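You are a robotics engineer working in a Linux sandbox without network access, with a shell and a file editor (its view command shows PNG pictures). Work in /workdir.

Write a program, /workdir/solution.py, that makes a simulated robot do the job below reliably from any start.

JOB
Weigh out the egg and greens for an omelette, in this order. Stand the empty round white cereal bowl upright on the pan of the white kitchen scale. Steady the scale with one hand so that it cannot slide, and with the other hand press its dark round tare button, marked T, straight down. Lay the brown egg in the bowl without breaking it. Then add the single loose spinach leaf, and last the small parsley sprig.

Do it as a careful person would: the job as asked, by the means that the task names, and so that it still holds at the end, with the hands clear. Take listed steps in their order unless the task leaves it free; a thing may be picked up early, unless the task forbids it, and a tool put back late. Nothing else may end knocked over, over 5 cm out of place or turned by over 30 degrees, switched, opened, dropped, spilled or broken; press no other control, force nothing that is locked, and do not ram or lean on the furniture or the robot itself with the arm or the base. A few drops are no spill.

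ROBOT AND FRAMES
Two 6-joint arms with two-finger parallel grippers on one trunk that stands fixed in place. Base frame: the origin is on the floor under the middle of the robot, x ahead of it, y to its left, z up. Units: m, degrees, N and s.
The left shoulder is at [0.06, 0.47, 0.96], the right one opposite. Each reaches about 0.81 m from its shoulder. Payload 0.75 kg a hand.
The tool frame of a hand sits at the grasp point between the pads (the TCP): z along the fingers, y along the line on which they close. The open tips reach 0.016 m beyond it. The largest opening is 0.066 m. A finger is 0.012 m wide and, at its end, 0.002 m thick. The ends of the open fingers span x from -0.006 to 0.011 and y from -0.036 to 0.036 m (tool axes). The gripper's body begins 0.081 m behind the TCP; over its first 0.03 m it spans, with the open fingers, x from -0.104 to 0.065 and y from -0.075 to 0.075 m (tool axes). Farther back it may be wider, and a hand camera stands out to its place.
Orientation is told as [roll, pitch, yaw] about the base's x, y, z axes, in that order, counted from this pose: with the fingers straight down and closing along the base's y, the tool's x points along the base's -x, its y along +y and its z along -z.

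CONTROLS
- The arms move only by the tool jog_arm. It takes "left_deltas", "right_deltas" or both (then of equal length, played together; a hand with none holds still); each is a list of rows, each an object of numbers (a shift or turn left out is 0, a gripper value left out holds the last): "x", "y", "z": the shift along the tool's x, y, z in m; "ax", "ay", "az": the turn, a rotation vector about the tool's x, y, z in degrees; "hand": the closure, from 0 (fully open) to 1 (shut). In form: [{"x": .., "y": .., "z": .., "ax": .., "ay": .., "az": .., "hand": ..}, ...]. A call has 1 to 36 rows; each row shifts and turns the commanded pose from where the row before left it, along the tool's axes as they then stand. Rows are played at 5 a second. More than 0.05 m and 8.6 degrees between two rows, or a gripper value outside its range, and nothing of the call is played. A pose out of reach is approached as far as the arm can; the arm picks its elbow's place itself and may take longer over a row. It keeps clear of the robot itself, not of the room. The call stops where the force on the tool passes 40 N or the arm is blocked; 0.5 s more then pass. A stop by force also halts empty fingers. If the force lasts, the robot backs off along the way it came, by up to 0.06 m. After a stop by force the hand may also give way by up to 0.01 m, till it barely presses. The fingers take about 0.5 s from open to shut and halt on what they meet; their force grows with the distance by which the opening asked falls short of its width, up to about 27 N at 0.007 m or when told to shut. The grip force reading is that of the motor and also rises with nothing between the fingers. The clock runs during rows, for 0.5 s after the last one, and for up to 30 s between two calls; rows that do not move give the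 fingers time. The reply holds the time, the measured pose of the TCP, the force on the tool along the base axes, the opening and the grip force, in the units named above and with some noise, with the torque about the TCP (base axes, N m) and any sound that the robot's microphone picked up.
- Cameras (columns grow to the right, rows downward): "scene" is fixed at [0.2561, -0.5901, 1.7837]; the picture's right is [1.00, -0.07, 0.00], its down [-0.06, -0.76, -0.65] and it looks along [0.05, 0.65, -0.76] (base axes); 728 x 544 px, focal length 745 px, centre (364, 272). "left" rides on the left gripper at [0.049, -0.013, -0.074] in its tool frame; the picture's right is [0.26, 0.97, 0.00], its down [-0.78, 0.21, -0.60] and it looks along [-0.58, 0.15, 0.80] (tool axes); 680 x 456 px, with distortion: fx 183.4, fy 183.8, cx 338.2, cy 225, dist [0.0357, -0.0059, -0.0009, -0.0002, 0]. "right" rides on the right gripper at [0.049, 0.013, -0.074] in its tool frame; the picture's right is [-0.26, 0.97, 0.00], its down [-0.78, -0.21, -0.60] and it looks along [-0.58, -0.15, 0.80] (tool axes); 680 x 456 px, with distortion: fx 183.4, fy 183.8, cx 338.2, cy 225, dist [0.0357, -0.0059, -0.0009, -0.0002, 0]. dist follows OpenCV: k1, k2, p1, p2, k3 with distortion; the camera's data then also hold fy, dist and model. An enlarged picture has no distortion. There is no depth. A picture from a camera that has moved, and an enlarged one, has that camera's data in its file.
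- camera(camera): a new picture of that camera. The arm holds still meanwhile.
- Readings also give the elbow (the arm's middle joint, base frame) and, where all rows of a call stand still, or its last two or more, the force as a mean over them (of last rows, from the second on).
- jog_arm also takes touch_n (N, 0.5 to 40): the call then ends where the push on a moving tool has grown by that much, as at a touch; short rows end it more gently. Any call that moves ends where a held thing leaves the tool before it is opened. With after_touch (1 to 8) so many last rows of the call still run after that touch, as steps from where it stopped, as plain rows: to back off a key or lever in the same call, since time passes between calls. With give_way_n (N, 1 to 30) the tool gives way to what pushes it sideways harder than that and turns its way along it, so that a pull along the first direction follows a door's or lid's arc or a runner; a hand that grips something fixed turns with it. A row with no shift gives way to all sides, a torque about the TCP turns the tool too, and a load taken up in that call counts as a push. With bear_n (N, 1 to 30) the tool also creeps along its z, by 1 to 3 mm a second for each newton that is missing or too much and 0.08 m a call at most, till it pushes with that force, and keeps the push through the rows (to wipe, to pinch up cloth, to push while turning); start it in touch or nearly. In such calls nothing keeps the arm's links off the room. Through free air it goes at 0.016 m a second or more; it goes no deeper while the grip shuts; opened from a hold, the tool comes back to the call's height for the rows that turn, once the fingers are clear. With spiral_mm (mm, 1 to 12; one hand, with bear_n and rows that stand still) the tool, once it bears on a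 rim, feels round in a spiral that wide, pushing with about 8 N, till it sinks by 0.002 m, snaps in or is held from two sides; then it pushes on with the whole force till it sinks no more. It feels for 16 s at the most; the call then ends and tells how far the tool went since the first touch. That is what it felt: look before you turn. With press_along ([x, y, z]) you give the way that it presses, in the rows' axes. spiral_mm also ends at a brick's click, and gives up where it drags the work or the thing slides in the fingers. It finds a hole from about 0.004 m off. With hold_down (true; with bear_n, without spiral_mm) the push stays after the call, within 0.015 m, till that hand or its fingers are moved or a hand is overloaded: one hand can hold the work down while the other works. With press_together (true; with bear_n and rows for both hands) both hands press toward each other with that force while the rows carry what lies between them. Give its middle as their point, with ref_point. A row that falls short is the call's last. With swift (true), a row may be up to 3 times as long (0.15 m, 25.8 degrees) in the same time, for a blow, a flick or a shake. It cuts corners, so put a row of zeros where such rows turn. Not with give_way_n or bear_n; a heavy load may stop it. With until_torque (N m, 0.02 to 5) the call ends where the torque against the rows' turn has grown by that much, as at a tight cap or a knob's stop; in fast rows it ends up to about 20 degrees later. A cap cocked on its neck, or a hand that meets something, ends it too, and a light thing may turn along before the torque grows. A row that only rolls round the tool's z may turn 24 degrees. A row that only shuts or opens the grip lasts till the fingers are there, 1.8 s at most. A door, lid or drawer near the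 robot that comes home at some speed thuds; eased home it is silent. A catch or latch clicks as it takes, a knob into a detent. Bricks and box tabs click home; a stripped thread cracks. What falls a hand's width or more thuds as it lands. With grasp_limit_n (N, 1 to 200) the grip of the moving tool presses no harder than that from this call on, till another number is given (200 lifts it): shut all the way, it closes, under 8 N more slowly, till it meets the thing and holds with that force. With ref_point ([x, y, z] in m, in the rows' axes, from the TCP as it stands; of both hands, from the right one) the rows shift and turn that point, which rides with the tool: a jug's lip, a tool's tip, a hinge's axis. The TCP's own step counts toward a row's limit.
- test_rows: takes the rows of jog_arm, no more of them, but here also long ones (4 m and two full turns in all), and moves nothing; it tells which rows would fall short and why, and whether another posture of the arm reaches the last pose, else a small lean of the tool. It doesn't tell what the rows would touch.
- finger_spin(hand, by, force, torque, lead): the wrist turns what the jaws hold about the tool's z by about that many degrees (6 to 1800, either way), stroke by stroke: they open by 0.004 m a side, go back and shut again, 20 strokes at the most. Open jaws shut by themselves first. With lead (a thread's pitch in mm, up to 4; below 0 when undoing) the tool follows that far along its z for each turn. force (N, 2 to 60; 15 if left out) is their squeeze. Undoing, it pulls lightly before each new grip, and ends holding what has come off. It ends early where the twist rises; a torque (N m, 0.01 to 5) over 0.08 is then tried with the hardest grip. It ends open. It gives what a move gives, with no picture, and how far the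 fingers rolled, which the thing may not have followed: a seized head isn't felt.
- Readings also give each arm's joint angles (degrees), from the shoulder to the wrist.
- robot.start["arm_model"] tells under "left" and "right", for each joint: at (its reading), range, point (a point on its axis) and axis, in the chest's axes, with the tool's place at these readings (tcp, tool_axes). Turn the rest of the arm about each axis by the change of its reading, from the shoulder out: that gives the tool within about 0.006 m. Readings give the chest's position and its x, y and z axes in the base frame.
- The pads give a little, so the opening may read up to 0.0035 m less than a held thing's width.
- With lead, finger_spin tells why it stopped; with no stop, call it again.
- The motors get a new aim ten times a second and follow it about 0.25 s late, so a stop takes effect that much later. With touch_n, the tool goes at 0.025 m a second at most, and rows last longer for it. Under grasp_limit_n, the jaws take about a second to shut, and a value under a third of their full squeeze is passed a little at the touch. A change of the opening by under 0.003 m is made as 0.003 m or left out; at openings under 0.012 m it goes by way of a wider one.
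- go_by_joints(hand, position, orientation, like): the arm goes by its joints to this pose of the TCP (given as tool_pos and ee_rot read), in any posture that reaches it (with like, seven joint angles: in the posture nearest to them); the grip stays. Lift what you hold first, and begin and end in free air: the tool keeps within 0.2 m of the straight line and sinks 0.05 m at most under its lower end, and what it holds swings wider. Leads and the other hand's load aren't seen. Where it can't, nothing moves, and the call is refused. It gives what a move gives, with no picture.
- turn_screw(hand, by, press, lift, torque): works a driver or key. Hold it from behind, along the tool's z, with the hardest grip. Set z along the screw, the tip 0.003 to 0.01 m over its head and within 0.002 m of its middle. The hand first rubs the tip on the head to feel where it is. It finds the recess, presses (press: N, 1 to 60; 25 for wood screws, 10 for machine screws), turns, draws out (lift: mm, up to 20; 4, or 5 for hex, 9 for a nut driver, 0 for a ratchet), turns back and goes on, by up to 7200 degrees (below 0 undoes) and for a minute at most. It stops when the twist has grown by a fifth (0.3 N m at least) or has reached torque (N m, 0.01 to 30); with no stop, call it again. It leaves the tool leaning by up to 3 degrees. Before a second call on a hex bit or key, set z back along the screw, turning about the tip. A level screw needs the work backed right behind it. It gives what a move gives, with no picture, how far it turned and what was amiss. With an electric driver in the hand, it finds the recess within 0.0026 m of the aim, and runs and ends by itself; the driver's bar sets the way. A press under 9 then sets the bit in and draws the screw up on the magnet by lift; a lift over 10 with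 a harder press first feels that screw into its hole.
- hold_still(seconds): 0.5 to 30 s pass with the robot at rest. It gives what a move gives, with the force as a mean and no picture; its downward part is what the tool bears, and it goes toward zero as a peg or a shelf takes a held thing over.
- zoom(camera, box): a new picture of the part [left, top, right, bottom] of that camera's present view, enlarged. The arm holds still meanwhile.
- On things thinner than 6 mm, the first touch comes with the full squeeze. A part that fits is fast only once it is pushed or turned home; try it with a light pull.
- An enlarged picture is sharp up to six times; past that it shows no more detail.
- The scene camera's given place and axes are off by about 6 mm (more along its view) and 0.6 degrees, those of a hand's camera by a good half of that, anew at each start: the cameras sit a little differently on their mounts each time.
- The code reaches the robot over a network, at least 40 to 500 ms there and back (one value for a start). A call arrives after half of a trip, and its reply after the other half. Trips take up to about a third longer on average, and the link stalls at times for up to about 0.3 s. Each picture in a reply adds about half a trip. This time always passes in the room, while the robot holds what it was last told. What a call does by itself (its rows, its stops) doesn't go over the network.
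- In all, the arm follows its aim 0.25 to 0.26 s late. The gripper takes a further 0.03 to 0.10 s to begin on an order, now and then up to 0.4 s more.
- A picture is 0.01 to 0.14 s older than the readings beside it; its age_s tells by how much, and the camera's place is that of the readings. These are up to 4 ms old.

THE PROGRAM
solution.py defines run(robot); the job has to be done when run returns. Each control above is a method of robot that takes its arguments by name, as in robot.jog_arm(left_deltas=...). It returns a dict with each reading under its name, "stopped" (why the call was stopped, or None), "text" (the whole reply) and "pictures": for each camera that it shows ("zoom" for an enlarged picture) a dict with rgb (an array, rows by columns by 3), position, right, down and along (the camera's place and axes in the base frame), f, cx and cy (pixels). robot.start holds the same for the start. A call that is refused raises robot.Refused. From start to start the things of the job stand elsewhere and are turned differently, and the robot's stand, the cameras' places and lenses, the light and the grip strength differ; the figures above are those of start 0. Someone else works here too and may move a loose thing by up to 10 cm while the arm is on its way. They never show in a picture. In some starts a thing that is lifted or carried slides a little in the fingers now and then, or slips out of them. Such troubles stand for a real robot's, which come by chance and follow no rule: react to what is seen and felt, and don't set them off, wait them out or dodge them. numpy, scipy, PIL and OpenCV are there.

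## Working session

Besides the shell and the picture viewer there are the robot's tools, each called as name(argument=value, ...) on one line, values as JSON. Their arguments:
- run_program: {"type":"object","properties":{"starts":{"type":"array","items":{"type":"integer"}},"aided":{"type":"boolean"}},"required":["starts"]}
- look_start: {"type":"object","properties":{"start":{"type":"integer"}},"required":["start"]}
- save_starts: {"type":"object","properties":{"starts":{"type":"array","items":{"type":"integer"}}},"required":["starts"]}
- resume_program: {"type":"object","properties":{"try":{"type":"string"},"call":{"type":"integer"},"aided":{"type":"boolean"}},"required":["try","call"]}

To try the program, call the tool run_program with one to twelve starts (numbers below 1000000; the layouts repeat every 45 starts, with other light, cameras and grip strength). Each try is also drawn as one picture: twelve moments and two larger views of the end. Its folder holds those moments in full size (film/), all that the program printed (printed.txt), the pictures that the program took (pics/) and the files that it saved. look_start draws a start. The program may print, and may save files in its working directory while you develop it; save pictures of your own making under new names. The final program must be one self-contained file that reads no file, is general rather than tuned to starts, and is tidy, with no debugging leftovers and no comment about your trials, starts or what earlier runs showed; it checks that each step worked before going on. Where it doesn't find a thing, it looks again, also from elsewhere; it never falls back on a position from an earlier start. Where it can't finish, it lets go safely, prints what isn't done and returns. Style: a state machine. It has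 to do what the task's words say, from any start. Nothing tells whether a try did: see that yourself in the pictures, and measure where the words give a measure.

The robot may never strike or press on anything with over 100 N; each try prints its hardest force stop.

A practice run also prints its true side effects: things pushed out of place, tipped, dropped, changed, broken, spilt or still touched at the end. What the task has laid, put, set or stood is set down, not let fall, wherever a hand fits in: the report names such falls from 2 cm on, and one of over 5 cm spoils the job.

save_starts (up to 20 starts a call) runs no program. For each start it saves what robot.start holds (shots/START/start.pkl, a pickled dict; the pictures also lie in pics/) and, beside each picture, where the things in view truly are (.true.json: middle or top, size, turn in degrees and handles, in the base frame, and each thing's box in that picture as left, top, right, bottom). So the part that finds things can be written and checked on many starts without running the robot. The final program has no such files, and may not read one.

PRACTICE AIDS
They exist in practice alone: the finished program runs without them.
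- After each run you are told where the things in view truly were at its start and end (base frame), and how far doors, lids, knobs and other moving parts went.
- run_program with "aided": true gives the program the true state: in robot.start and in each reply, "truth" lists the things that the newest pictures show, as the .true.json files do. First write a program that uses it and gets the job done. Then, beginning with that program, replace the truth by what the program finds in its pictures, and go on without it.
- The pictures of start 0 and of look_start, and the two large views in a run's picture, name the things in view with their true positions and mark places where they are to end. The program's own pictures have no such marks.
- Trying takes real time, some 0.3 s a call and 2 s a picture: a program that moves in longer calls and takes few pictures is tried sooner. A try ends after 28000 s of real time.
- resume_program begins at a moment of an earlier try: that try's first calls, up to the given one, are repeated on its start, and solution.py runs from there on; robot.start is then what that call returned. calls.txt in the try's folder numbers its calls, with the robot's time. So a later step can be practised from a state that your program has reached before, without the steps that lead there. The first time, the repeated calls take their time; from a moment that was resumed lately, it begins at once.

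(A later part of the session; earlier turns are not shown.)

```bash
cd /workdir; cat src/20_arm.py
```

```text
# ---------------------------------------------------------------- kinematics

@dataclass
class Pose:
    point: np.ndarray
    axes: np.ndarray

    def shifted(self, vector):
        return Pose(self.point + vector, self.axes)

    def carry(self, local):
        return self.point + np.asarray(local) @ self.axes.T

    def local(self, points):
        return (np.asarray(points) - self.point) @ self.axes

    def toward(self, other, share):
        return Pose(self.point + share * (other.point - self.point),
                    self.axes @ turn(share * turn_of(self.axes.T @ other.axes)))

    def gap(self, other):
        return norm(other.point - self.point), norm(turn_of(self.axes.T @ other.axes))


def read_pose(reply, side):
    turned = Rotation.from_euler("xyz", reply[f"{side}_ee_rot"], degrees=True).as_matrix()
    return Pose(np.array(reply[f"{side}_tool_pos"]), turned @ FINGERS_DOWN)


def arm_points(side, joints):
    """Elbow, wrist and the tool's pose."""
    waist = rot_z(joints[0])
    elbow = SHOULDERS[side] + waist @ rot_y(joints[SHOULDER]) @ UPPER_ARM
    forearm = waist @ rot_y(joints[SHOULDER] + joints[ELBOW])
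    wrist = elbow + FOREARM * forearm[:, 2]
    axes = forearm @ rot_z(joints[3]) @ rot_y(joints[PITCH]) @ rot_z(joints[5])
    return elbow, wrist, Pose(wrist + HAND * axes[:, 2], axes)


def forward(side, joints):
    return arm_points(side, joints)[2]


def inverse(side, pose):
    """Joints with the elbow up; a pose out of reach gives the stretched arm."""
    wrist = pose.point - HAND * pose.axes[:, 2] - SHOULDERS[side]
    upper, kink = norm(UPPER_ARM), np.arctan2(UPPER_ARM[0], UPPER_ARM[2])
    bend = np.arccos(np.clip((wrist @ wrist - upper ** 2 - FOREARM ** 2) / (2 * upper * FOREARM), -1, 1))
    waist = bearing(wrist)
    shoulder = (np.arctan2(norm(wrist[:2]), wrist[2]) - kink
                - np.arctan2(FOREARM * np.sin(bend), upper + FOREARM * np.cos(bend)))
    rest = (rot_z(waist) @ rot_y(shoulder + bend + kink)).T @ pose.axes
    return np.array([waist, shoulder, bend + kink, np.arctan2(rest[1, 2], rest[0, 2]),
                     np.arccos(np.clip(rest[2, 2], -1, 1)), np.arctan2(rest[2, 1], -rest[2, 0])])


def tool_axes(facing, lean=0.0, lean_toward=None):
    """Fingers down with the camera looking toward the bearing facing, then their tips swung out by lean."""
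    toward = facing if lean_toward is None else lean_toward
    return rot_z(toward) @ rot_y(-lean) @ rot_z(facing - toward) @ FINGERS_DOWN


def rows_between(start, goal):
    """Rows for jog_arm that take the command from one pose to the other."""
    distance, angle = start.gap(goal)
    count = int(max(distance / 0.048, angle / np.radians(8.4))) + 1
    poses = [start.toward(goal, share) for share in np.linspace(0, 1, count + 1)]
    steps = [np.r_[a.local(b.point), np.degrees(turn_of(a.axes.T @ b.axes))] for a, b in zip(poses, poses[1:])]
    return [dict(zip(("x", "y", "z", "ax", "ay", "az"), map(float, step))) for step in steps]


# ---------------------------------------------------------------- an arm

class Arm:
    """Moves one arm in true coordinates: corrects its readings and takes up its joints' friction.

    Things are approached and left by the shoulder alone. At the counter's height that is a
    vertical move, and no other joint has to turn round on the way.
    """

    # How far a command must lead each joint to move it.
    DRAG = np.radians([0.15, 1.0, 0.35, 0.2, 0.25, 0.2])
    JOINT_LOW = np.radians([-150, -85, 25, -150, 15, -168])
    JOINT_HIGH = np.radians([150, 66, 160, 150, 123, 168])
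    # With a straighter elbow, the friction of shoulder and elbow together reads like a collision.
    STRETCHED = np.radians(49)

    def __init__(self, robot, side):
        self.robot, self.side, self.shoulder = robot, side, SHOULDERS[side]
        self.mount, self.clicks = None, 0
        self.forget()
        self.drag, self.lead = self.DRAG.copy(), np.zeros(6)
        self.take(robot.start)
        self.home = inverse(side, Pose(self.shoulder + [0.26, 0.0, 0.19], FINGERS_DOWN))

    def take(self, reply):
        self.read = read_pose(reply, self.side)
        self.joints = inverse(self.side, self.read)
        self.opening = reply[f"{self.side}_opening"]
        self.borne = reply[f"{self.side}_wrist_force"][2]
        self.clicks += "click" in str(reply.get("heard", ""))

    @property
    def pose(self):
        return self.pose_at(self.joints)

    def pose_at(self, joints):
        return forward(self.side, joints + self.offsets).shifted(self.shift)

    def joints_for(self, pose):
        return inverse(self.side, pose.shifted(-self.shift)) - self.offsets

    def reaches(self, pose):
        joints = self.joints_for(pose)
        return bool(np.all((joints > self.JOINT_LOW) & (joints < self.JOINT_HIGH)))

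    def outward(self, xy):
        return bearing(xy[:2] - self.shoulder[:2])

    def distance(self, xy):
        return norm(np.asarray(xy)[..., :2] - self.shoulder[:2])

    def raised(self, joints, height):
        return joints - np.eye(6)[SHOULDER] * height / self.distance(self.pose_at(joints).point)

    def over(self, pose, height):
        return self.raised(self.joints_for(pose), height)

    def folded(self, joints):
        """Joint positions that lead from these to an unstretched arm, by the shoulder and then by the elbow."""
        bend = self.STRETCHED - joints[ELBOW]
        if bend < np.radians(1):
            return [joints]
        corner = joints - bend / 2 * (np.eye(6)[SHOULDER] - np.eye(6)[PITCH])
        return [joints, np.minimum(corner, self.JOINT_HIGH), corner + bend * (np.eye(6)[ELBOW] - np.eye(6)[PITCH])]

    def viewpoint(self, target, distance, lean=0.0, swerve=0.0):
        """Joints with which the camera sees the target from the distance, as steeply as the arm can."""
        toward = self.outward(target) + swerve
        sight = CAMERA + distance * rot_y(np.radians(-7))[:, 2]
        for lean in np.arange(lean, np.radians(62), np.radians(3)):
            axes = tool_axes(toward, lean)
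            joints = self.joints_for(Pose(target - axes @ sight, axes))
            if joints[ELBOW] > self.STRETCHED and joints[PITCH] < self.JOINT_HIGH[PITCH]:
                break
        return self.folded(joints)[-1]

    # ---- moving

    def jog(self, rows, **options):
        for first in range(0, len(rows), 36):
            reply = self.robot.jog_arm(**{f"{self.side}_deltas": rows[first:first + 36]}, **options)
            self.take(reply)
            trace("  jog", self.side, reply["time"], len(rows), self.pose.point, "L %.3f" % norm(arm_points(self.side, self.joints)[1] - self.shoulder), "F %.0f" % norm(reply[self.side + "_wrist_force"]), reply[self.side + "_wrist_force"][2], "o", self.opening, reply.get("heard") or "", "STOP " + reply["stopped"][:230] if reply["stopped"] else "", dev_note(self, reply))
            if reply["stopped"]:
                self.lead = np.zeros(6)
                raise Setback(f"the {self.side} arm was " + reply["stopped"].split(";")[0])

    def follow(self, path, opening=None):
        """Go through the joint positions, one for each row, with the command leading them as needed."""
        joints, rows, before = self.joints, [], np.clip(self.lead / self.drag, -1, 1)
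        command = forward(self.side, joints + self.lead)
        for target in np.clip(path, self.JOINT_LOW, self.JOINT_HIGH):
            self.lead = np.clip(self.lead + 4 * (target - joints), -self.drag, self.drag)
            if target[ELBOW] < self.STRETCHED:
                pair = [SHOULDER, ELBOW]
                self.lead[pair] *= np.abs(target - joints)[pair] > 1e-4
            joints, goal = target, forward(self.side, target + self.lead)
            rows += rows_between(command, goal)
            command = goal
        if opening is not None:
            rows[-min(3, len(rows)) if opening > self.opening else 0]["hand"] = closure(opening)
        self.jog(rows)
        if np.max(np.abs(joints - self.joints)) > np.radians(6):
            raise Setback(f"the {self.side} arm did not get where it was sent")
        # What a joint falls short by after it has turned round tells its drag.
        after = self.lead / self.drag
        lesson = (np.abs(after - before) > 1.9) * after * (joints - self.joints)
        self.drag = np.clip(self.drag + 0.3 * lesson, 0.5 * self.DRAG, 1.8 * self.DRAG)
        self.lead = after * self.drag
        trace("     miss", np.degrees(joints - self.joints).round(2), "drag", np.degrees(self.drag).round(2), after.round(1))

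    def paced(self, corners, step):
        """Joint positions for the rows of a way through the corners that begins and ends gently."""
        poses = [self.pose_at(joints) for joints in corners]
        gaps = np.array([a.gap(b) for a, b in zip(poses, poses[1:])])
        rows = np.r_[0.0, np.cumsum(np.max(gaps / [step, np.radians(250 * step)], 1) + 1e-9)]
        shares = np.linspace(0, 1, int(rows[-1]) + 3)[1:]
        shares += 0.4 * (shares ** 2 * (3 - 2 * shares) - shares)
        return list(np.array([np.interp(shares * rows[-1], rows, joint) for joint in np.transpose(corners)]).T)

    def glide(self, joints, step=0.015, opening=None):
        self.follow(self.paced([self.joints, joints], step), opening)

    def rise(self, height, step=0.012):
        end = self.pose.point[2] + height
        for _ in range(3):
            self.glide(self.raised(self.joints, end - self.pose.point[2]), step)
            if end - self.pose.point[2] < max(0.2 * height, 0.005):
                break

    def descend(self, pose, heights):
        """Come down toward the pose through the heights over it, as long as nothing is in the way."""
        for height in heights:
            self.glide(self.over(pose, height), 0.008)
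            if self.pose.point[2] > pose.point[2] + height + 0.009:
                raise Setback("something is in the fingers' way")

    def nudge(self, height):
        """Shift the command by the shoulder alone, however far that takes it from the hand."""
        command = self.joints + self.lead
        goal = self.raised(command, height)
        self.jog(rows_between(forward(self.side, command), forward(self.side, goal)))
        self.lead = goal - self.joints

    @property
    def push(self):
        """How far the command lies under the hand, beyond what friction takes up."""
        return (self.lead - self.drag)[SHOULDER] * self.distance(self.pose.point)

    def lower(self, end, push, stride=0.004):
        """Feel down to the height end; tell whether something holds the hand up against the push."""
        while self.push < push:
            left = self.pose.point[2] - self.push - end
            if left < 0.0005:
                return False
            self.nudge(-min(stride, left))
        return True

    def set_opening(self, opening):
        self.jog([{"hand": closure(opening)}, {}])

    def grip(self, force):
        self.jog([{"hand": 1.0}, {}], grasp_limit_n=force)
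        self.settle()

    def settle(self):
        """Wait for the fingers to come to rest."""
        for _ in range(5):
            opening = self.opening
            self.jog([{}])
            if opening - self.opening < 0.0005:
                break

    def scrape_shut(self, force):
        """Shut fingers whose tips rest on something, easing off them until they slide and at last lift."""
        height, sliding = self.pose.point[2], False
        self.nudge(self.push + 0.6 * self.drag[SHOULDER] * self.distance(self.pose.point))
        self.jog([{"hand": 1.0}], grasp_limit_n=force)
        for _ in range(30):
            opening = self.opening
            if sliding:
                self.jog([{}])
            elif self.pose.point[2] < height + 0.0005:
                self.nudge(0.002)
            else:
                break
            sliding = opening - self.opening > 0.0005

    # ---- seeing

    def raw_view(self, points):
        """A picture by the hand's camera, enlarged to the points if they are in view."""
        lens, first = View(self.robot.start["pictures"][self.side]), read_pose(self.robot.start, self.side)
        lens.position = self.read.carry(first.local(lens.position))
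        lens.axes = lens.axes @ first.axes @ self.read.axes.T
        box = self.corrected(lens).box(points)
        if box is None:
            return View(self.robot.camera(camera=self.side)["pictures"][self.side])
        return View(self.robot.zoom(camera=self.side, box=box)["pictures"]["zoom"])

    def corrected(self, view):
        pose = self.pose
        view.position = pose.carry(self.read.local(view.position) + (0.0 if self.mount is None else self.mount))
        view.axes = view.axes @ self.read.axes @ pose.axes.T
        return view

    def look(self, xy, reach, z=SCALE_TOP):
        view = self.corrected(self.raw_view(at(xy[:2] + reach * heading(degrees(0, 330, 30)), z)))
        trace("  look", self.side, dev_keep(view))
        return view

    # ---- calibration

    def forget(self):
        self.offsets, self.shift, self.sightings = np.zeros(6), np.zeros(3), []

    def measure_mount(self):
        """Find where the camera sits from how it sees the open fingertips."""
        around_tips = self.pose.carry([[x, y, TIP] for x in (-0.02, 0.03) for y in (-0.06, 0.06)])
        self.mount = find_mount(self.raw_view(around_tips), self.read.point, self.read.axes, self.opening)
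        trace("mount", self.side, self.mount)
        if self.mount is not None:
            self.forget()

    def calibrate(self, scale, bowl):
        """Learn the joints' offsets from one more look at the scale."""
        view = self.look(scale.xy, 0.16 if self.sightings else 0.19)
        seen, covariance, score = sight_scale(view, scale, bowl)
        trace("sight", self.side, score, (seen[:3] - np.r_[scale.xy, SCALE_TOP]) * 1000, np.degrees(seen[3:]))
        if score < 0.5:
            return
        pose = self.pose
        floor = np.diag([0.001] * 3 + [np.radians(0.25)] * 3) ** 2
        sightings = self.sightings + [(self.joints, pose.local(seen[:3]), pose.axes.T @ turn(seen[3:]),
                                       at(scale.xy, SCALE_TOP), np.linalg.inv(np.linalg.cholesky(covariance + floor)))]
        working = inverse(self.side, Pose(self.shoulder + [0.45, 0.0, 0.0], FINGERS_DOWN))

        def residuals(values):
            offsets, shift = values[:6], at(values[6:], 0.0)
            # However far the joints are off, the fingertips mostly are so by millimetres only.
            drift = forward(self.side, working + offsets).point - forward(self.side, working).point
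            misses = [offsets / np.radians(4), shift[:2] / 0.012, drift / 0.012]
            for joints, point, axes, middle, weight in sightings:
                hand = forward(self.side, joints + offsets).shifted(shift)
                misses.append(weight @ np.r_[hand.carry(point) - middle, turn_of(hand.axes @ axes)])
            return np.concatenate(misses)

        result = least_squares(residuals, np.r_[self.offsets, self.shift[:2]], x_scale=0.01)
        trace("calibrate", self.side, 2 * result.cost, np.degrees(result.x[:6]).round(1), result.x[6:] * 1000)
        if 2 * result.cost < 30 + 15 * len(sightings):
            self.offsets, self.shift, self.sightings = result.x[:6], at(result.x[6:], 0.0), sightings
```

```bash
cd /workdir; cat src/40_job.py
```

```text
# ---------------------------------------------------------------- the job

class State(Enum):
    SURVEY = auto()
    CALIBRATE = auto()
    NEXT = auto()
    SHOVE = auto()
    LOOK = auto()
    PICK = auto()
    PLACE = auto()
    TARE = auto()
    RECOVER = auto()
    LEAVE = auto()
    END = auto()


READY, BOWL, TARE = "ready", "bowl", "tare"
STEPS = {READY: "getting the scale within reach", BOWL: "standing the bowl on the scale", TARE: "taring the scale",
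         EGG: f"laying the {EGG.name} in the bowl", SPINACH: f"adding the {SPINACH.name}",
         PARSLEY: f"adding the {PARSLEY.name}"}
HOVER = 0.075
MOST_TRIES = 12
BEARABLE_TARE_COST = 21.0
ZERO_TEXT_LENGTH = 0.033
# How far a hand's command goes on past what it touches: the soft joints make about 1 N of each millimetre.
TOUCH_PUSH = 0.009
FIRM_PUSH = 0.012
HARDEST_PUSH = 0.022
STEADY_FORCE = 14.0


@dataclass
class Hold:
    grasp: Choice       # its detail is the opening at which the fingers came to rest
    load: np.ndarray    # the held thing as balls in tool axes

    def middle(self, pose):
        return pose.carry(np.average(self.load[:, :3], 0, self.load[:, 3] ** 2))


class Job:
    def __init__(self, robot):
        self.robot = robot
        self.first_view = View(robot.start["pictures"]["scene"])
        self.arms = Arm(robot, "left"), Arm(robot, "right")
        self.scale = self.bowl = self.hull = None
        self.shoved = np.zeros(3)
        self.foods = {}
        self.done, self.step = set(), READY
        self.tries = dict.fromkeys(STEPS, 0)
        self.active = self.hold = self.missed = None
        self.steady_costs = STEADY_COSTS.copy()

    def run(self):
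        handlers = {State.SURVEY: self.survey, State.CALIBRATE: self.calibrate, State.NEXT: self.next_step,
                    State.SHOVE: self.shove, State.LOOK: self.look, State.PICK: self.pick, State.PLACE: self.place,
                    State.TARE: self.tare, State.RECOVER: self.recover, State.LEAVE: self.leave}
        state = State.SURVEY
        while state is not State.END:
            trace("=====", state.name, dev_watch(getattr(self.step, "name", "cereal bowl")))
            try:
                state = handlers[state]()
            except (Setback, self.robot.Refused) as setback:
                print(f"While {STEPS[self.step]}: {setback}.")
                trace("SETBACK", setback)
                self.tries[self.step] += 1
                state = State.RECOVER if self.tries[self.step] < MOST_TRIES else State.LEAVE
        missing = [text for step, text in STEPS.items() if step not in self.done]
        print("Not done: " + "; ".join(missing) + "." if missing else "All done.")

    # ---- what is known

    def other(self, arm):
        return self.arms[arm is self.arms[0]]

    def calibrated(self):
        return all(len(arm.sightings) >= 2 for arm in self.arms)

    def room(self, without=None):
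        balls = [seen.balls for food, seen in self.foods.items() if food is not without]
        return Room(self.scale, None if without == BOWL else self.bowl, np.vstack(balls + [np.zeros((0, 4))]))

    def floor_at(self, xy):
        return SCALE_TOP if np.all(np.abs(self.scale.local(xy)) < SCALE_HALF) else COUNTER

    def floor_in_bowl(self, food):
        return self.bowl[2] + BOWL_FLOOR + food.heaped

    def bowl_on_pan(self):
        return self.bowl is not None and norm(self.scale.local(self.bowl) - PAN) < 0.038

    def in_bowl(self, food):
        return food in self.foods and self.foods[food].floor not in (COUNTER, SCALE_TOP)

    def spot_scale(self, view, area, slack=0.006):
        """Tell whether the view shows the scale; note its place if that differs by more than the view may err."""
        found = find_scale(view, area, self.bowl, self.scale)
        trace("scale", found)
        fixed = norm(view.position - self.first_view.position) < 0.01
        least, error = (0.5, slack) if fixed else (0.4, slack + 0.016)
        if not found or found[1] < least:
            return False
        if self.scale is None or norm(found[0].place(BUTTON) - self.scale.place(BUTTON)) > error:
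            self.scale = found[0]
        return True

    def spot_bowl(self, view, area):
        """Note the bowl's place if the view shows it; tell whether it does."""
        finds = [(find_bowl(view, area, floor), floor) for floor in (COUNTER, SCALE_TOP)]
        finds = [(found[1], at(found[0], floor)) for found, floor in finds
                 if found and self.floor_at(found[0]) == floor]
        strength, foot = max(finds, key=lambda find: find[0], default=(0.0, None))
        trace("bowl", finds)
        if strength > 0.35:
            self.bowl = foot
        return strength > 0.35

    def spot_food(self, view, food, area):
        """Note the food's place if the view shows it; tell whether it does."""
        step = max(0.0007, np.max(area[1] - area[0]) / 900)
        expected = self.foods[food].floor if food in self.foods else COUNTER
        seen = find_food(view, food, area, expected, step)
        if seen:
            point = at(seen.xy, expected + food.middle)
            floor = self.floor_at(view.slide(point, SCALE_TOP + food.middle))
            if self.bowl is not None:
                through_rim = view.slide(point, self.bowl[2] + BOWL_HEIGHT)
                if norm(through_rim[:2] - self.bowl[:2]) < RIM_RADIUS:
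                    floor = self.floor_in_bowl(food)
            if floor != expected:
                seen = find_food(view, food, around(view.slide(point, floor + food.middle), 0.07), floor, 0.0007)
        trace("food", food.name, seen and (seen.xy, round(np.degrees(seen.angle)), round(seen.length, 3), round(seen.width, 3), seen.whole, seen.floor))
        if seen:
            self.foods[food] = seen
        return seen is not None

    def spot(self, view, thing, area):
        return self.spot_bowl(view, area) if thing == BOWL else self.spot_food(view, thing, area)

    def where(self, thing):
        if thing == BOWL:
            return None if self.bowl is None else self.bowl + 0.05 * UP
        return at(self.foods[thing].xy, self.foods[thing].floor) if thing in self.foods else None

    def glance(self, area):
        """The scene camera's view of the area, wherever the arms are."""
        box = self.first_view.box(at(list(product(*area.T)), SCALE_TOP))
        view = View(self.robot.zoom(camera="scene", box=box)["pictures"]["zoom"])
        trace("  look scene", dev_keep(view))
        return view

    def scene_view(self, area=WORK_AREA):
        self.send_home(*self.arms)
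        return self.glance(area)

    def scale_moved(self, arm):
        """Whether the scene camera, or else the hand's, shows that the scale has been moved; if so, note where to."""
        scale, area = self.scale, around(self.scale.place(BUTTON), 0.13)
        if not self.spot_scale(self.glance(around(scale.xy, 0.24)), area):
            self.spot_scale(arm.look(scale.xy, 0.24), area)
        return self.scale is not scale

    # ---- moving

    def move(self, arm, joints, opening=None):
        if self.scale is None:
            arm.glide(joints, 0.028)
        elif self.hold and self.hold.grasp.arm is arm:
            travel(arm, joints, self.room(self.step), self.hold.load, step=0.018)
        else:
            travel(arm, joints, self.room(), opening=opening)

    def send_home(self, *arms):
        for arm in arms:
            if norm(arm.joints - arm.home) > np.radians(8):
                self.move(arm, arm.home)

    def bring(self, arm, joints, opening=None):
        """Take the arm, with what it holds, to the joint position while the other one keeps away."""
        self.send_home(self.other(arm))
        self.active = arm
        self.move(arm, joints, opening)

    def view_from_above(self, arm, target, distance, reach, **stance):
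        self.bring(arm, arm.viewpoint(target, distance, **stance), FULL_OPENING)
        return arm.look(target, reach, target[2])

    def nearest(self, xy):
        return min(self.arms, key=lambda arm: arm.distance(xy) - 0.08 * (arm is self.active))

    # ---- states

    def survey(self):
        """Find the scale, and with it whatever else is in view."""
        scale = self.scale
        for view in chain([self.first_view], self.wide_views()) if scale is None else [self.scene_view()]:
            if self.spot_scale(view, WORK_AREA):
                break
        if self.scale is None:
            self.tries[self.step] += 2
            raise Setback("the scale is not in sight")
        if scale is not None and self.scale is not scale:
            for arm in self.arms:
                arm.forget()
            raise Setback("the scale has been moved")
        for thing in (BOWL, *FOODS):
            self.spot(view, thing, WORK_AREA)
        # The counter is convex, so it holds everything between the things that lie on it.
        covered = [self.scale.corners()[:, :2]] + [seen.outline for seen in self.foods.values()]
        if self.bowl is not None:
            covered.append(self.bowl[:2] + rings(FOOT_RADIUS))
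        self.hull = ConvexHull(np.vstack(covered))
        return State.NEXT if self.calibrated() else State.CALIBRATE

    def calibrate(self):
        """Let each hand look at the scale until two looks agree on how its readings are off."""
        looks = ((0.36, 24, 0), (0.27, 0, 0), (0.31, 10, 20), (0.31, 10, -20), (0.40, 15, 0), (0.42, 24, 15))
        for arm in self.arms[::-1]:
            for distance, lean, swerve in looks:
                if len(arm.sightings) >= 2:
                    break
                if arm.mount is None and not arm.sightings:
                    arm.measure_mount()
                target = at(self.scale.place(0.35 * BUTTON), SCALE_TOP)
                self.bring(arm, arm.viewpoint(target, distance, np.radians(lean), np.radians(swerve)), FULL_OPENING)
                if arm.mount is None:
                    arm.measure_mount()
                arm.calibrate(self.scale, self.bowl)
            if len(arm.sightings) < 2:
                arm.forget()
                raise Setback(f"the {arm.side} hand did not see the scale where it was expected")
        return State.SURVEY

    def next_step(self):
        if not self.bowl_on_pan():
            self.done.discard(BOWL)
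        for self.step in STEPS:
            if self.step not in self.done:
                return {READY: State.SHOVE, TARE: State.TARE}.get(self.step, State.LOOK)
        return State.LEAVE

    def shove(self):
        """If the hands could hardly tare the scale where it stands, slide it a little way."""
        if self.tries[READY]:
            self.track_scale(self.scene_view(), WORK_AREA)
        cost = taring_cost(self.arms, self.room(), self.foods.values())
        push = cost > BEARABLE_TARE_COST and plan_shove(self.arms, self.room(), self.foods.values(), self.shoved)
        trace("taring cost", cost, self.shoved, dev_watch("kitchen scale"))
        if not push or push.cost > cost or self.tries[READY] > MOST_TRIES / 2:
            self.done.add(READY)
            return State.NEXT
        arm, stride = push.arm, 0.005 * push.detail / norm(push.detail)
        self.tries[READY] += 1
        self.bring(arm, arm.over(push.pose, 0.06), 0.0)
        for heights in ((0.035,), (0.012, 0.0)):
            if self.scale_moved(arm):
                raise Setback("the scale has been moved")
            arm.descend(push.pose, heights)
        for count in range(3, int(norm(push.detail) / norm(stride)) + 4):
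            arm.glide(arm.joints_for(push.pose.shifted(count * stride)), 0.006)
            tracked = self.track_scale(self.glance(around(self.scale.xy, 0.24)), around(self.scale.place(BUTTON), 0.13))
            trace("leeway", leeway_used(self.shoved))
            if not tracked or leeway_used(self.shoved) > 0.96:
                break
        arm.glide(arm.joints_for(arm.pose.shifted(-3 * stride)), 0.006)
        arm.rise(0.09)
        return State.SHOVE

    def track_scale(self, view, area):
        """Add up how far the hand has slid the scale; tell whether the view shows it where that may have taken it."""
        before = self.scale
        seen = self.spot_scale(view, area, 0.0)
        way = displacement(before, self.scale)
        tracked = seen and leeway_used(way) < 0.5
        self.shoved += tracked * way
        return tracked

    def wide_views(self):
        yield self.scene_view()
        for arm, y in product(self.arms, (0.0, 0.25)):
            yield self.view_from_above(arm, np.array([0.44, np.sign(arm.shoulder[1]) * y, COUNTER]), 0.38, 0.3)

    def views_of(self, thing):
        """Views that may show the thing and the areas to search in them, the likeliest first."""
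        place = self.where(thing)
        if place is not None:
            arm = self.nearest(place)
            yield self.view_from_above(arm, place, 0.23, 0.15), around(place, 0.13)
            yield self.view_from_above(arm, place, 0.34, 0.24), around(place, 0.22)
        for view in self.wide_views():
            yield view, WORK_AREA

    def look(self):
        """Find the thing of the present step, and see whether it is where it belongs."""
        thing = self.step
        for view, area in self.views_of(thing):
            if self.bowl_on_pan():
                self.spot_scale(view, around(self.scale.place(BUTTON), 0.10))
                if thing != BOWL and np.all(view.shows(self.bowl, 40)):
                    self.spot_bowl(view, around(self.bowl, 0.03))
            if self.spot(view, thing, area):
                break
        else:
            self.tries[thing] += 2
            raise Setback("it is not in sight")
        if not (self.bowl_on_pan() if thing == BOWL else self.in_bowl(thing)):
            return State.PICK
        if thing is SPINACH:
            # The leaf may have pushed the egg aside, or it may cover it.
            egg = find_food(view, EGG, around(self.bowl, 0.09), self.floor_in_bowl(EGG))
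            trace("egg again", egg and (egg.xy, egg.whole))
            if egg and egg.whole:
                self.foods[EGG] = egg
        self.done.add(thing)
        return State.NEXT

    def plan_grasp(self, arm):
        if self.step == BOWL:
            return plan_rim(arm, self.room(), self.bowl[None], np.zeros(1), RIM_LEAN)
        # A grip that has failed is tried again with the hand tipped a little to either side.
        bias = np.radians(1.5) * (0, 0, 1, -1)[self.tries[self.step] % 4]
        return plan_food_grasp(arm, self.room(self.step), self.step, self.foods[self.step], bias)

    def load_of(self, grasp):
        if self.step == BOWL:
            level = rim_pose(grasp.arm, np.zeros(3), 0.0, RIM_LEAN + RIM_SAG)
            return in_hand(level, bowl_balls(np.zeros(3)))
        return in_hand(grasp.pose, self.foods[self.step].balls)

    def plan_delivery(self, grasp):
        """Where the arm sets down what it takes with the grasp: at its goal, or for the other arm."""
        thing, giver, taker, room = self.step, grasp.arm, self.other(grasp.arm), self.room(self.step)

        def to_goal(arm):
            if thing == BOWL:
                return plan_bowl_on_pan(arm, self.arms, room, self.foods.values())
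            return plan_release(arm, room, thing, self.load_of(grasp), min(grasp.detail + 0.010, FULL_OPENING))

        direct = to_goal(giver)
        if direct.cost < RELAY_COST:
            return direct
        onward = to_goal(taker).cost + RELAY_COST
        if onward >= min(direct.cost, WORST_COST):
            return direct
        if thing == BOWL:
            relay = plan_bowl_relay(giver, taker, room, self.hull)
        else:
            relay = plan_food_relay(grasp, taker, room, thing, self.foods[thing], self.hull)
        return cheapest([direct, replace(relay, cost=relay.cost + onward)])

    def pick(self):
        """Take the thing with the arm that has the easier way, looking again from just above it."""
        thing = self.step
        grasps = [grasp for grasp in map(self.plan_grasp, self.arms) if grasp]
        grasp = cheapest([replace(grasp, cost=grasp.cost + self.plan_delivery(grasp).cost) for grasp in grasps])
        trace("grasp", dev_say(grasp))
        if not grasp:
            raise Setback("no arm reaches both it and its place")
        arm = grasp.arm
        for _ in range(4):
            self.bring(arm, arm.over(grasp.pose, HOVER), FULL_OPENING)
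            place, before = self.where(thing), self.foods.get(thing)
            if not self.spot_from_close_by(arm):
                self.miss(place)
            seen = self.foods.get(thing)
            if seen and norm(seen.xy - before.xy) < 0.008 and len(before.balls) > len(seen.balls):
                # From close by a finger may hide the stalk.
                self.foods[thing] = replace(seen, balls=before.moved(seen.xy, 0.0, seen.floor).balls)
            hovered, grasp = grasp, self.plan_grasp(arm)
            trace("grasp", dev_say(grasp))
            if not grasp:
                self.tries[thing] += 1
                return State.PICK if self.tries[thing] < MOST_TRIES else State.LEAVE
            as_planned = norm(self.where(thing) - place) < 0.015 and hovered.pose.gap(grasp.pose)[1] < 0.4
            if as_planned and (not seen or seen.whole):
                break
        self.close_on(grasp)
        if thing == BOWL and abs(arm.opening - self.hold.grasp.detail) > 0.0025:
            # Held by its lip alone, the bowl would hang low and swing about.
            self.set_down(grasp.pose, grasp.opening)
            self.hold = None
            raise Setback("it slid in the fingers and was set back")
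        return State.PLACE

    def spot_from_close_by(self, arm):
        place = self.where(self.step)
        return self.spot(arm.look(place, 0.14 if self.step == BOWL else 0.09, place[2]), self.step, around(place, 0.09))

    def miss(self, place):
        """Take it that the thing has left the place, unless it was missed there before and then found there again."""
        missed, self.missed = self.missed, place
        if missed is None or norm(place - missed) > 0.015:
            raise Setback("it is no longer where it was")

    def close_on(self, grasp):
        thing, arm = self.step, grasp.arm
        arm.glide(arm.over(grasp.pose, 0.045), opening=grasp.opening)
        place, known = self.where(thing), (self.bowl, dict(self.foods))
        if not (self.spot_from_close_by(arm) and norm(self.where(thing) - place) < 0.015):
            self.miss(place)
        trace("still there", (self.where(thing) - place) * 1000)
        self.bowl, self.foods = known
        arm.descend(grasp.pose, (0.032, 0.021, 0.010))
        if thing is SPINACH:
            # The leaf is so flat that the fingertips must slide over what it lies on.
            if not arm.lower(grasp.pose.point[2] - 0.025, 0.006):
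                raise Setback("the fingertips found nothing under the leaf")
            trace("at grasp", (arm.pose.point - grasp.pose.point) * 1000)
            arm.scrape_shut(thing.squeeze)
        else:
            arm.descend(grasp.pose, (0.0,))
            trace("at grasp", (arm.pose.point - grasp.pose.point) * 1000)
            arm.grip(FULL_SQUEEZE if thing == BOWL else thing.squeeze)
        low, high = (0.003, 0.02) if thing == BOWL else (grasp.detail - 0.02, grasp.opening - 0.005)
        if not low < arm.opening < high:
            raise Setback("the fingers did not get hold of it")
        self.hold = Hold(replace(grasp, detail=arm.opening), self.load_of(grasp))
        arm.rise(0.035, 0.008)

    def holding(self):
        return self.hold is not None and self.hold.grasp.arm.opening > 0.002

    def check_hold(self):
        if not self.holding():
            raise Setback("it slipped from the fingers")

    def bowl_moved(self, arm):
        """Look at the bowl from above it; note its place and tell whether that has changed much."""
        bowl, area = self.bowl, around(self.bowl, 0.11)
        if not (self.spot_bowl(arm.look(bowl, 0.16, bowl[2] + BOWL_HEIGHT), area)
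                or self.spot_bowl(self.glance(around(bowl, 0.24)), area)):
            raise Setback("the bowl is not in sight")
        return norm(self.bowl - bowl) > 0.012

    def place(self):
        """Carry the held thing to its place, look at that place once more and set the thing down."""
        thing, arm = self.step, self.hold.grasp.arm
        if thing == BOWL:
            self.scale_moved(arm)
        for _ in range(3):
            self.check_hold()
            goal, bowl = self.plan_delivery(self.hold.grasp), self.bowl
            trace("goal", dev_say(goal))
            if not goal:
                raise Setback("its place is out of reach")
            into_bowl = thing != BOWL and not isinstance(goal.detail, Sighting)
            self.bring(arm, arm.over(goal.pose, 0.085 if into_bowl else 0.035))
            if not (self.bowl_moved(arm) if into_bowl else self.scale_moved(arm)):
                break
            if into_bowl:
                self.scale_moved(arm)
        else:
            raise Setback("its place does not stay put")
        self.check_hold()
        # The parsley is let go just over the leaf, which may stand on edge.
        spare = 0.006 * (into_bowl and thing is PARSLEY)
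        self.set_down(goal.pose.shifted(self.bowl - bowl + spare * UP), goal.opening)
        if thing == BOWL:
            self.bowl = goal.detail
        elif into_bowl:
            self.foods[thing] = self.foods[thing].moved(self.hold.middle(arm.pose)[:2], 0.0, self.floor_in_bowl(thing))
        else:
            self.foods[thing] = goal.detail
        self.hold = None
        self.tries[thing] += 1
        if thing is PARSLEY:
            # Its tufts may catch between the fingers.
            arm.rise(0.018)
            arm.set_opening(min(goal.opening + 0.016, FULL_OPENING))
        arm.rise(goal.pose.point[2] + (0.09 if into_bowl else HOVER) - arm.pose.point[2])
        return State.LOOK if self.tries[thing] <= MOST_TRIES else State.LEAVE

    def set_down(self, pose, opening):
        arm = self.hold.grasp.arm
        try:
            arm.glide(arm.over(pose, 0.022), 0.012)
            arm.glide(arm.over(pose, 0.010), 0.008)
            arm.lower(pose.point[2] - {BOWL: 0.02, EGG: 0.012}.get(self.step, 0.0), 0.005)
        except Setback:
            # Greens that come to rest on something are pushed out of the light grip, and are down already.
            if self.step in (BOWL, EGG) or arm.pose.point[2] > pose.point[2] + 0.025:
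                raise
        trace("landed", arm.push, (arm.pose.point - pose.point) * 1000)
        arm.set_opening(opening)

    def tare(self):
        """Hold the scale down by its casing with one hand and press the button with the other."""
        press = plan_tare(self.arms, self.room(), self.steady_costs)
        trace("tare", dev_say(press), press and dev_say(press.detail))
        if not press:
            self.tries[TARE] += 3
            raise Setback("the hands do not reach the button and the casing together")
        steady, presser, holder = press.detail, press.arm, press.detail.arm
        # Should this fail, another place on the casing is tried next.
        self.steady_costs[steady.detail] += 2.0
        self.steady(steady)
        clicked = self.press(press, self.room().also(arm_balls(holder, holder.pose)))
        holder.rise(0.09)
        travel(presser, presser.home, self.room().also(arm_balls(holder, holder.pose)))
        if not clicked:
            raise Setback("the button did not click")
        lengths = (text_length(view, self.scale) for view in self.display_views())
        if next(filter(None, lengths), 0.0) > ZERO_TEXT_LENGTH:
            raise Setback("the scale does not show zero")
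        self.done.add(TARE)
        return State.NEXT

    def steady(self, touch):
        arm, height = touch.arm, touch.pose.point[2]
        self.bring(arm, arm.over(touch.pose, 0.05), 0.0)
        if self.scale_moved(arm):
            self.done.discard(BOWL)
            raise Setback("the scale has been moved")
        arm.descend(touch.pose, (0.025, 0.010))
        met = arm.lower(height - 0.025, TOUCH_PUSH)
        while met and arm.borne < STEADY_FORCE and arm.push < HARDEST_PUSH - 0.004:
            met = arm.lower(height - 0.04, arm.push + 0.002, 0.003)
        trace("steady", (arm.pose.point - touch.pose.point) * 1000)
        if not (met and -0.011 < arm.pose.point[2] - height < 0.009):
            raise Setback("the steadying hand did not come to rest on the scale")

    def press(self, touch, room):
        """Press the button home and let it go; tell whether it clicked."""
        arm, pose, expected = touch.arm, touch.pose, self.scale.place(BUTTON)
        travel(arm, arm.over(pose, 0.06), room, opening=FULL_OPENING / 2)
        button = find_button(arm.look(expected, 0.06), self.scale)
        trace("button", None if button is None else (button - expected) * 1000)
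        if button is not None:
            pose = pose.shifted(at(button - expected, 0.0))
        clicks = arm.clicks
        arm.glide(arm.over(pose, 0.04), opening=0.0)
        arm.descend(pose, (0.022, 0.008))
        while arm.clicks == clicks and arm.push < HARDEST_PUSH and arm.pose.point[2] > pose.point[2] - 0.014:
            arm.nudge(-0.003)
        arm.nudge(-0.004)
        arm.lower(pose.point[2] - 0.025, FIRM_PUSH)
        trace("pressed", arm.clicks > clicks, arm.push, (arm.pose.point - pose.point) * 1000)
        arm.rise(0.08)
        return arm.clicks > clicks

    def display_views(self):
        """Views in which the bowl does not hide the scale's display."""
        corners = at(self.scale.place(DISPLAY + DISPLAY_HALF * list(product((-1, 1), repeat=2))), SCALE_TOP)
        middle = corners.mean(0)
        if not np.any(behind_bowl(self.first_view.position, corners, self.bowl)):
            yield self.scene_view(around(middle, 0.06))
        for arm in sorted(self.arms, key=lambda arm: arm.distance(middle)):
            for distance, swerve in product((0.24, 0.32), degrees(-40, 40, 20)[[2, 1, 3, 0, 4]]):
                joints = arm.viewpoint(middle, distance, swerve=swerve)
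                if not np.any(behind_bowl(arm.pose_at(joints).carry(CAMERA), corners, self.bowl)):
                    yield self.view_from_above(arm, middle, distance, 0.07, swerve=swerve)
                    break

    def recover(self):
        """Get the hands free after a setback, and go on from what is then the case."""
        if self.hold:
            self.hold.grasp.arm.rise(0.02)
            self.hold.grasp.arm.settle()
        if self.holding():
            return State.PLACE
        self.free_hands()
        return State.NEXT if self.calibrated() else State.SURVEY

    def free_hands(self):
        if self.hold:
            # What has slipped from the fingers is looked for under them first.
            arm, xy = self.hold.grasp.arm, self.hold.middle(self.hold.grasp.arm.pose)[:2]
            if self.step == BOWL:
                self.bowl = at(xy, self.floor_at(xy))
            else:
                self.foods[self.step] = self.foods[self.step].moved(xy, 0.0, self.floor_at(xy))
            self.hold = None
            arm.set_opening(min(arm.opening + 0.02, FULL_OPENING))
        for arm in self.arms:
            if arm.pose.point[2] < 1.0:
                arm.rise(1.01 - arm.pose.point[2])
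        if self.step == TARE:
            for arm in self.arms:
                travel(arm, arm.home, self.room().also(arm_balls(self.other(arm), self.other(arm).pose)))

    def leave(self):
        """Put back what is still held and take the hands away."""
        for _ in range(MOST_TRIES):
            try:
                if self.holding():
                    grasp = self.hold.grasp
                    self.bring(grasp.arm, grasp.arm.over(grasp.pose, 0.035))
                    self.set_down(grasp.pose, grasp.opening)
                self.free_hands()
                self.send_home(*self.arms)
                break
            except (Setback, self.robot.Refused) as setback:
                print(f"While taking the hands away: {setback}.")
        return State.END


def run(robot):
    Job(robot).run()
```

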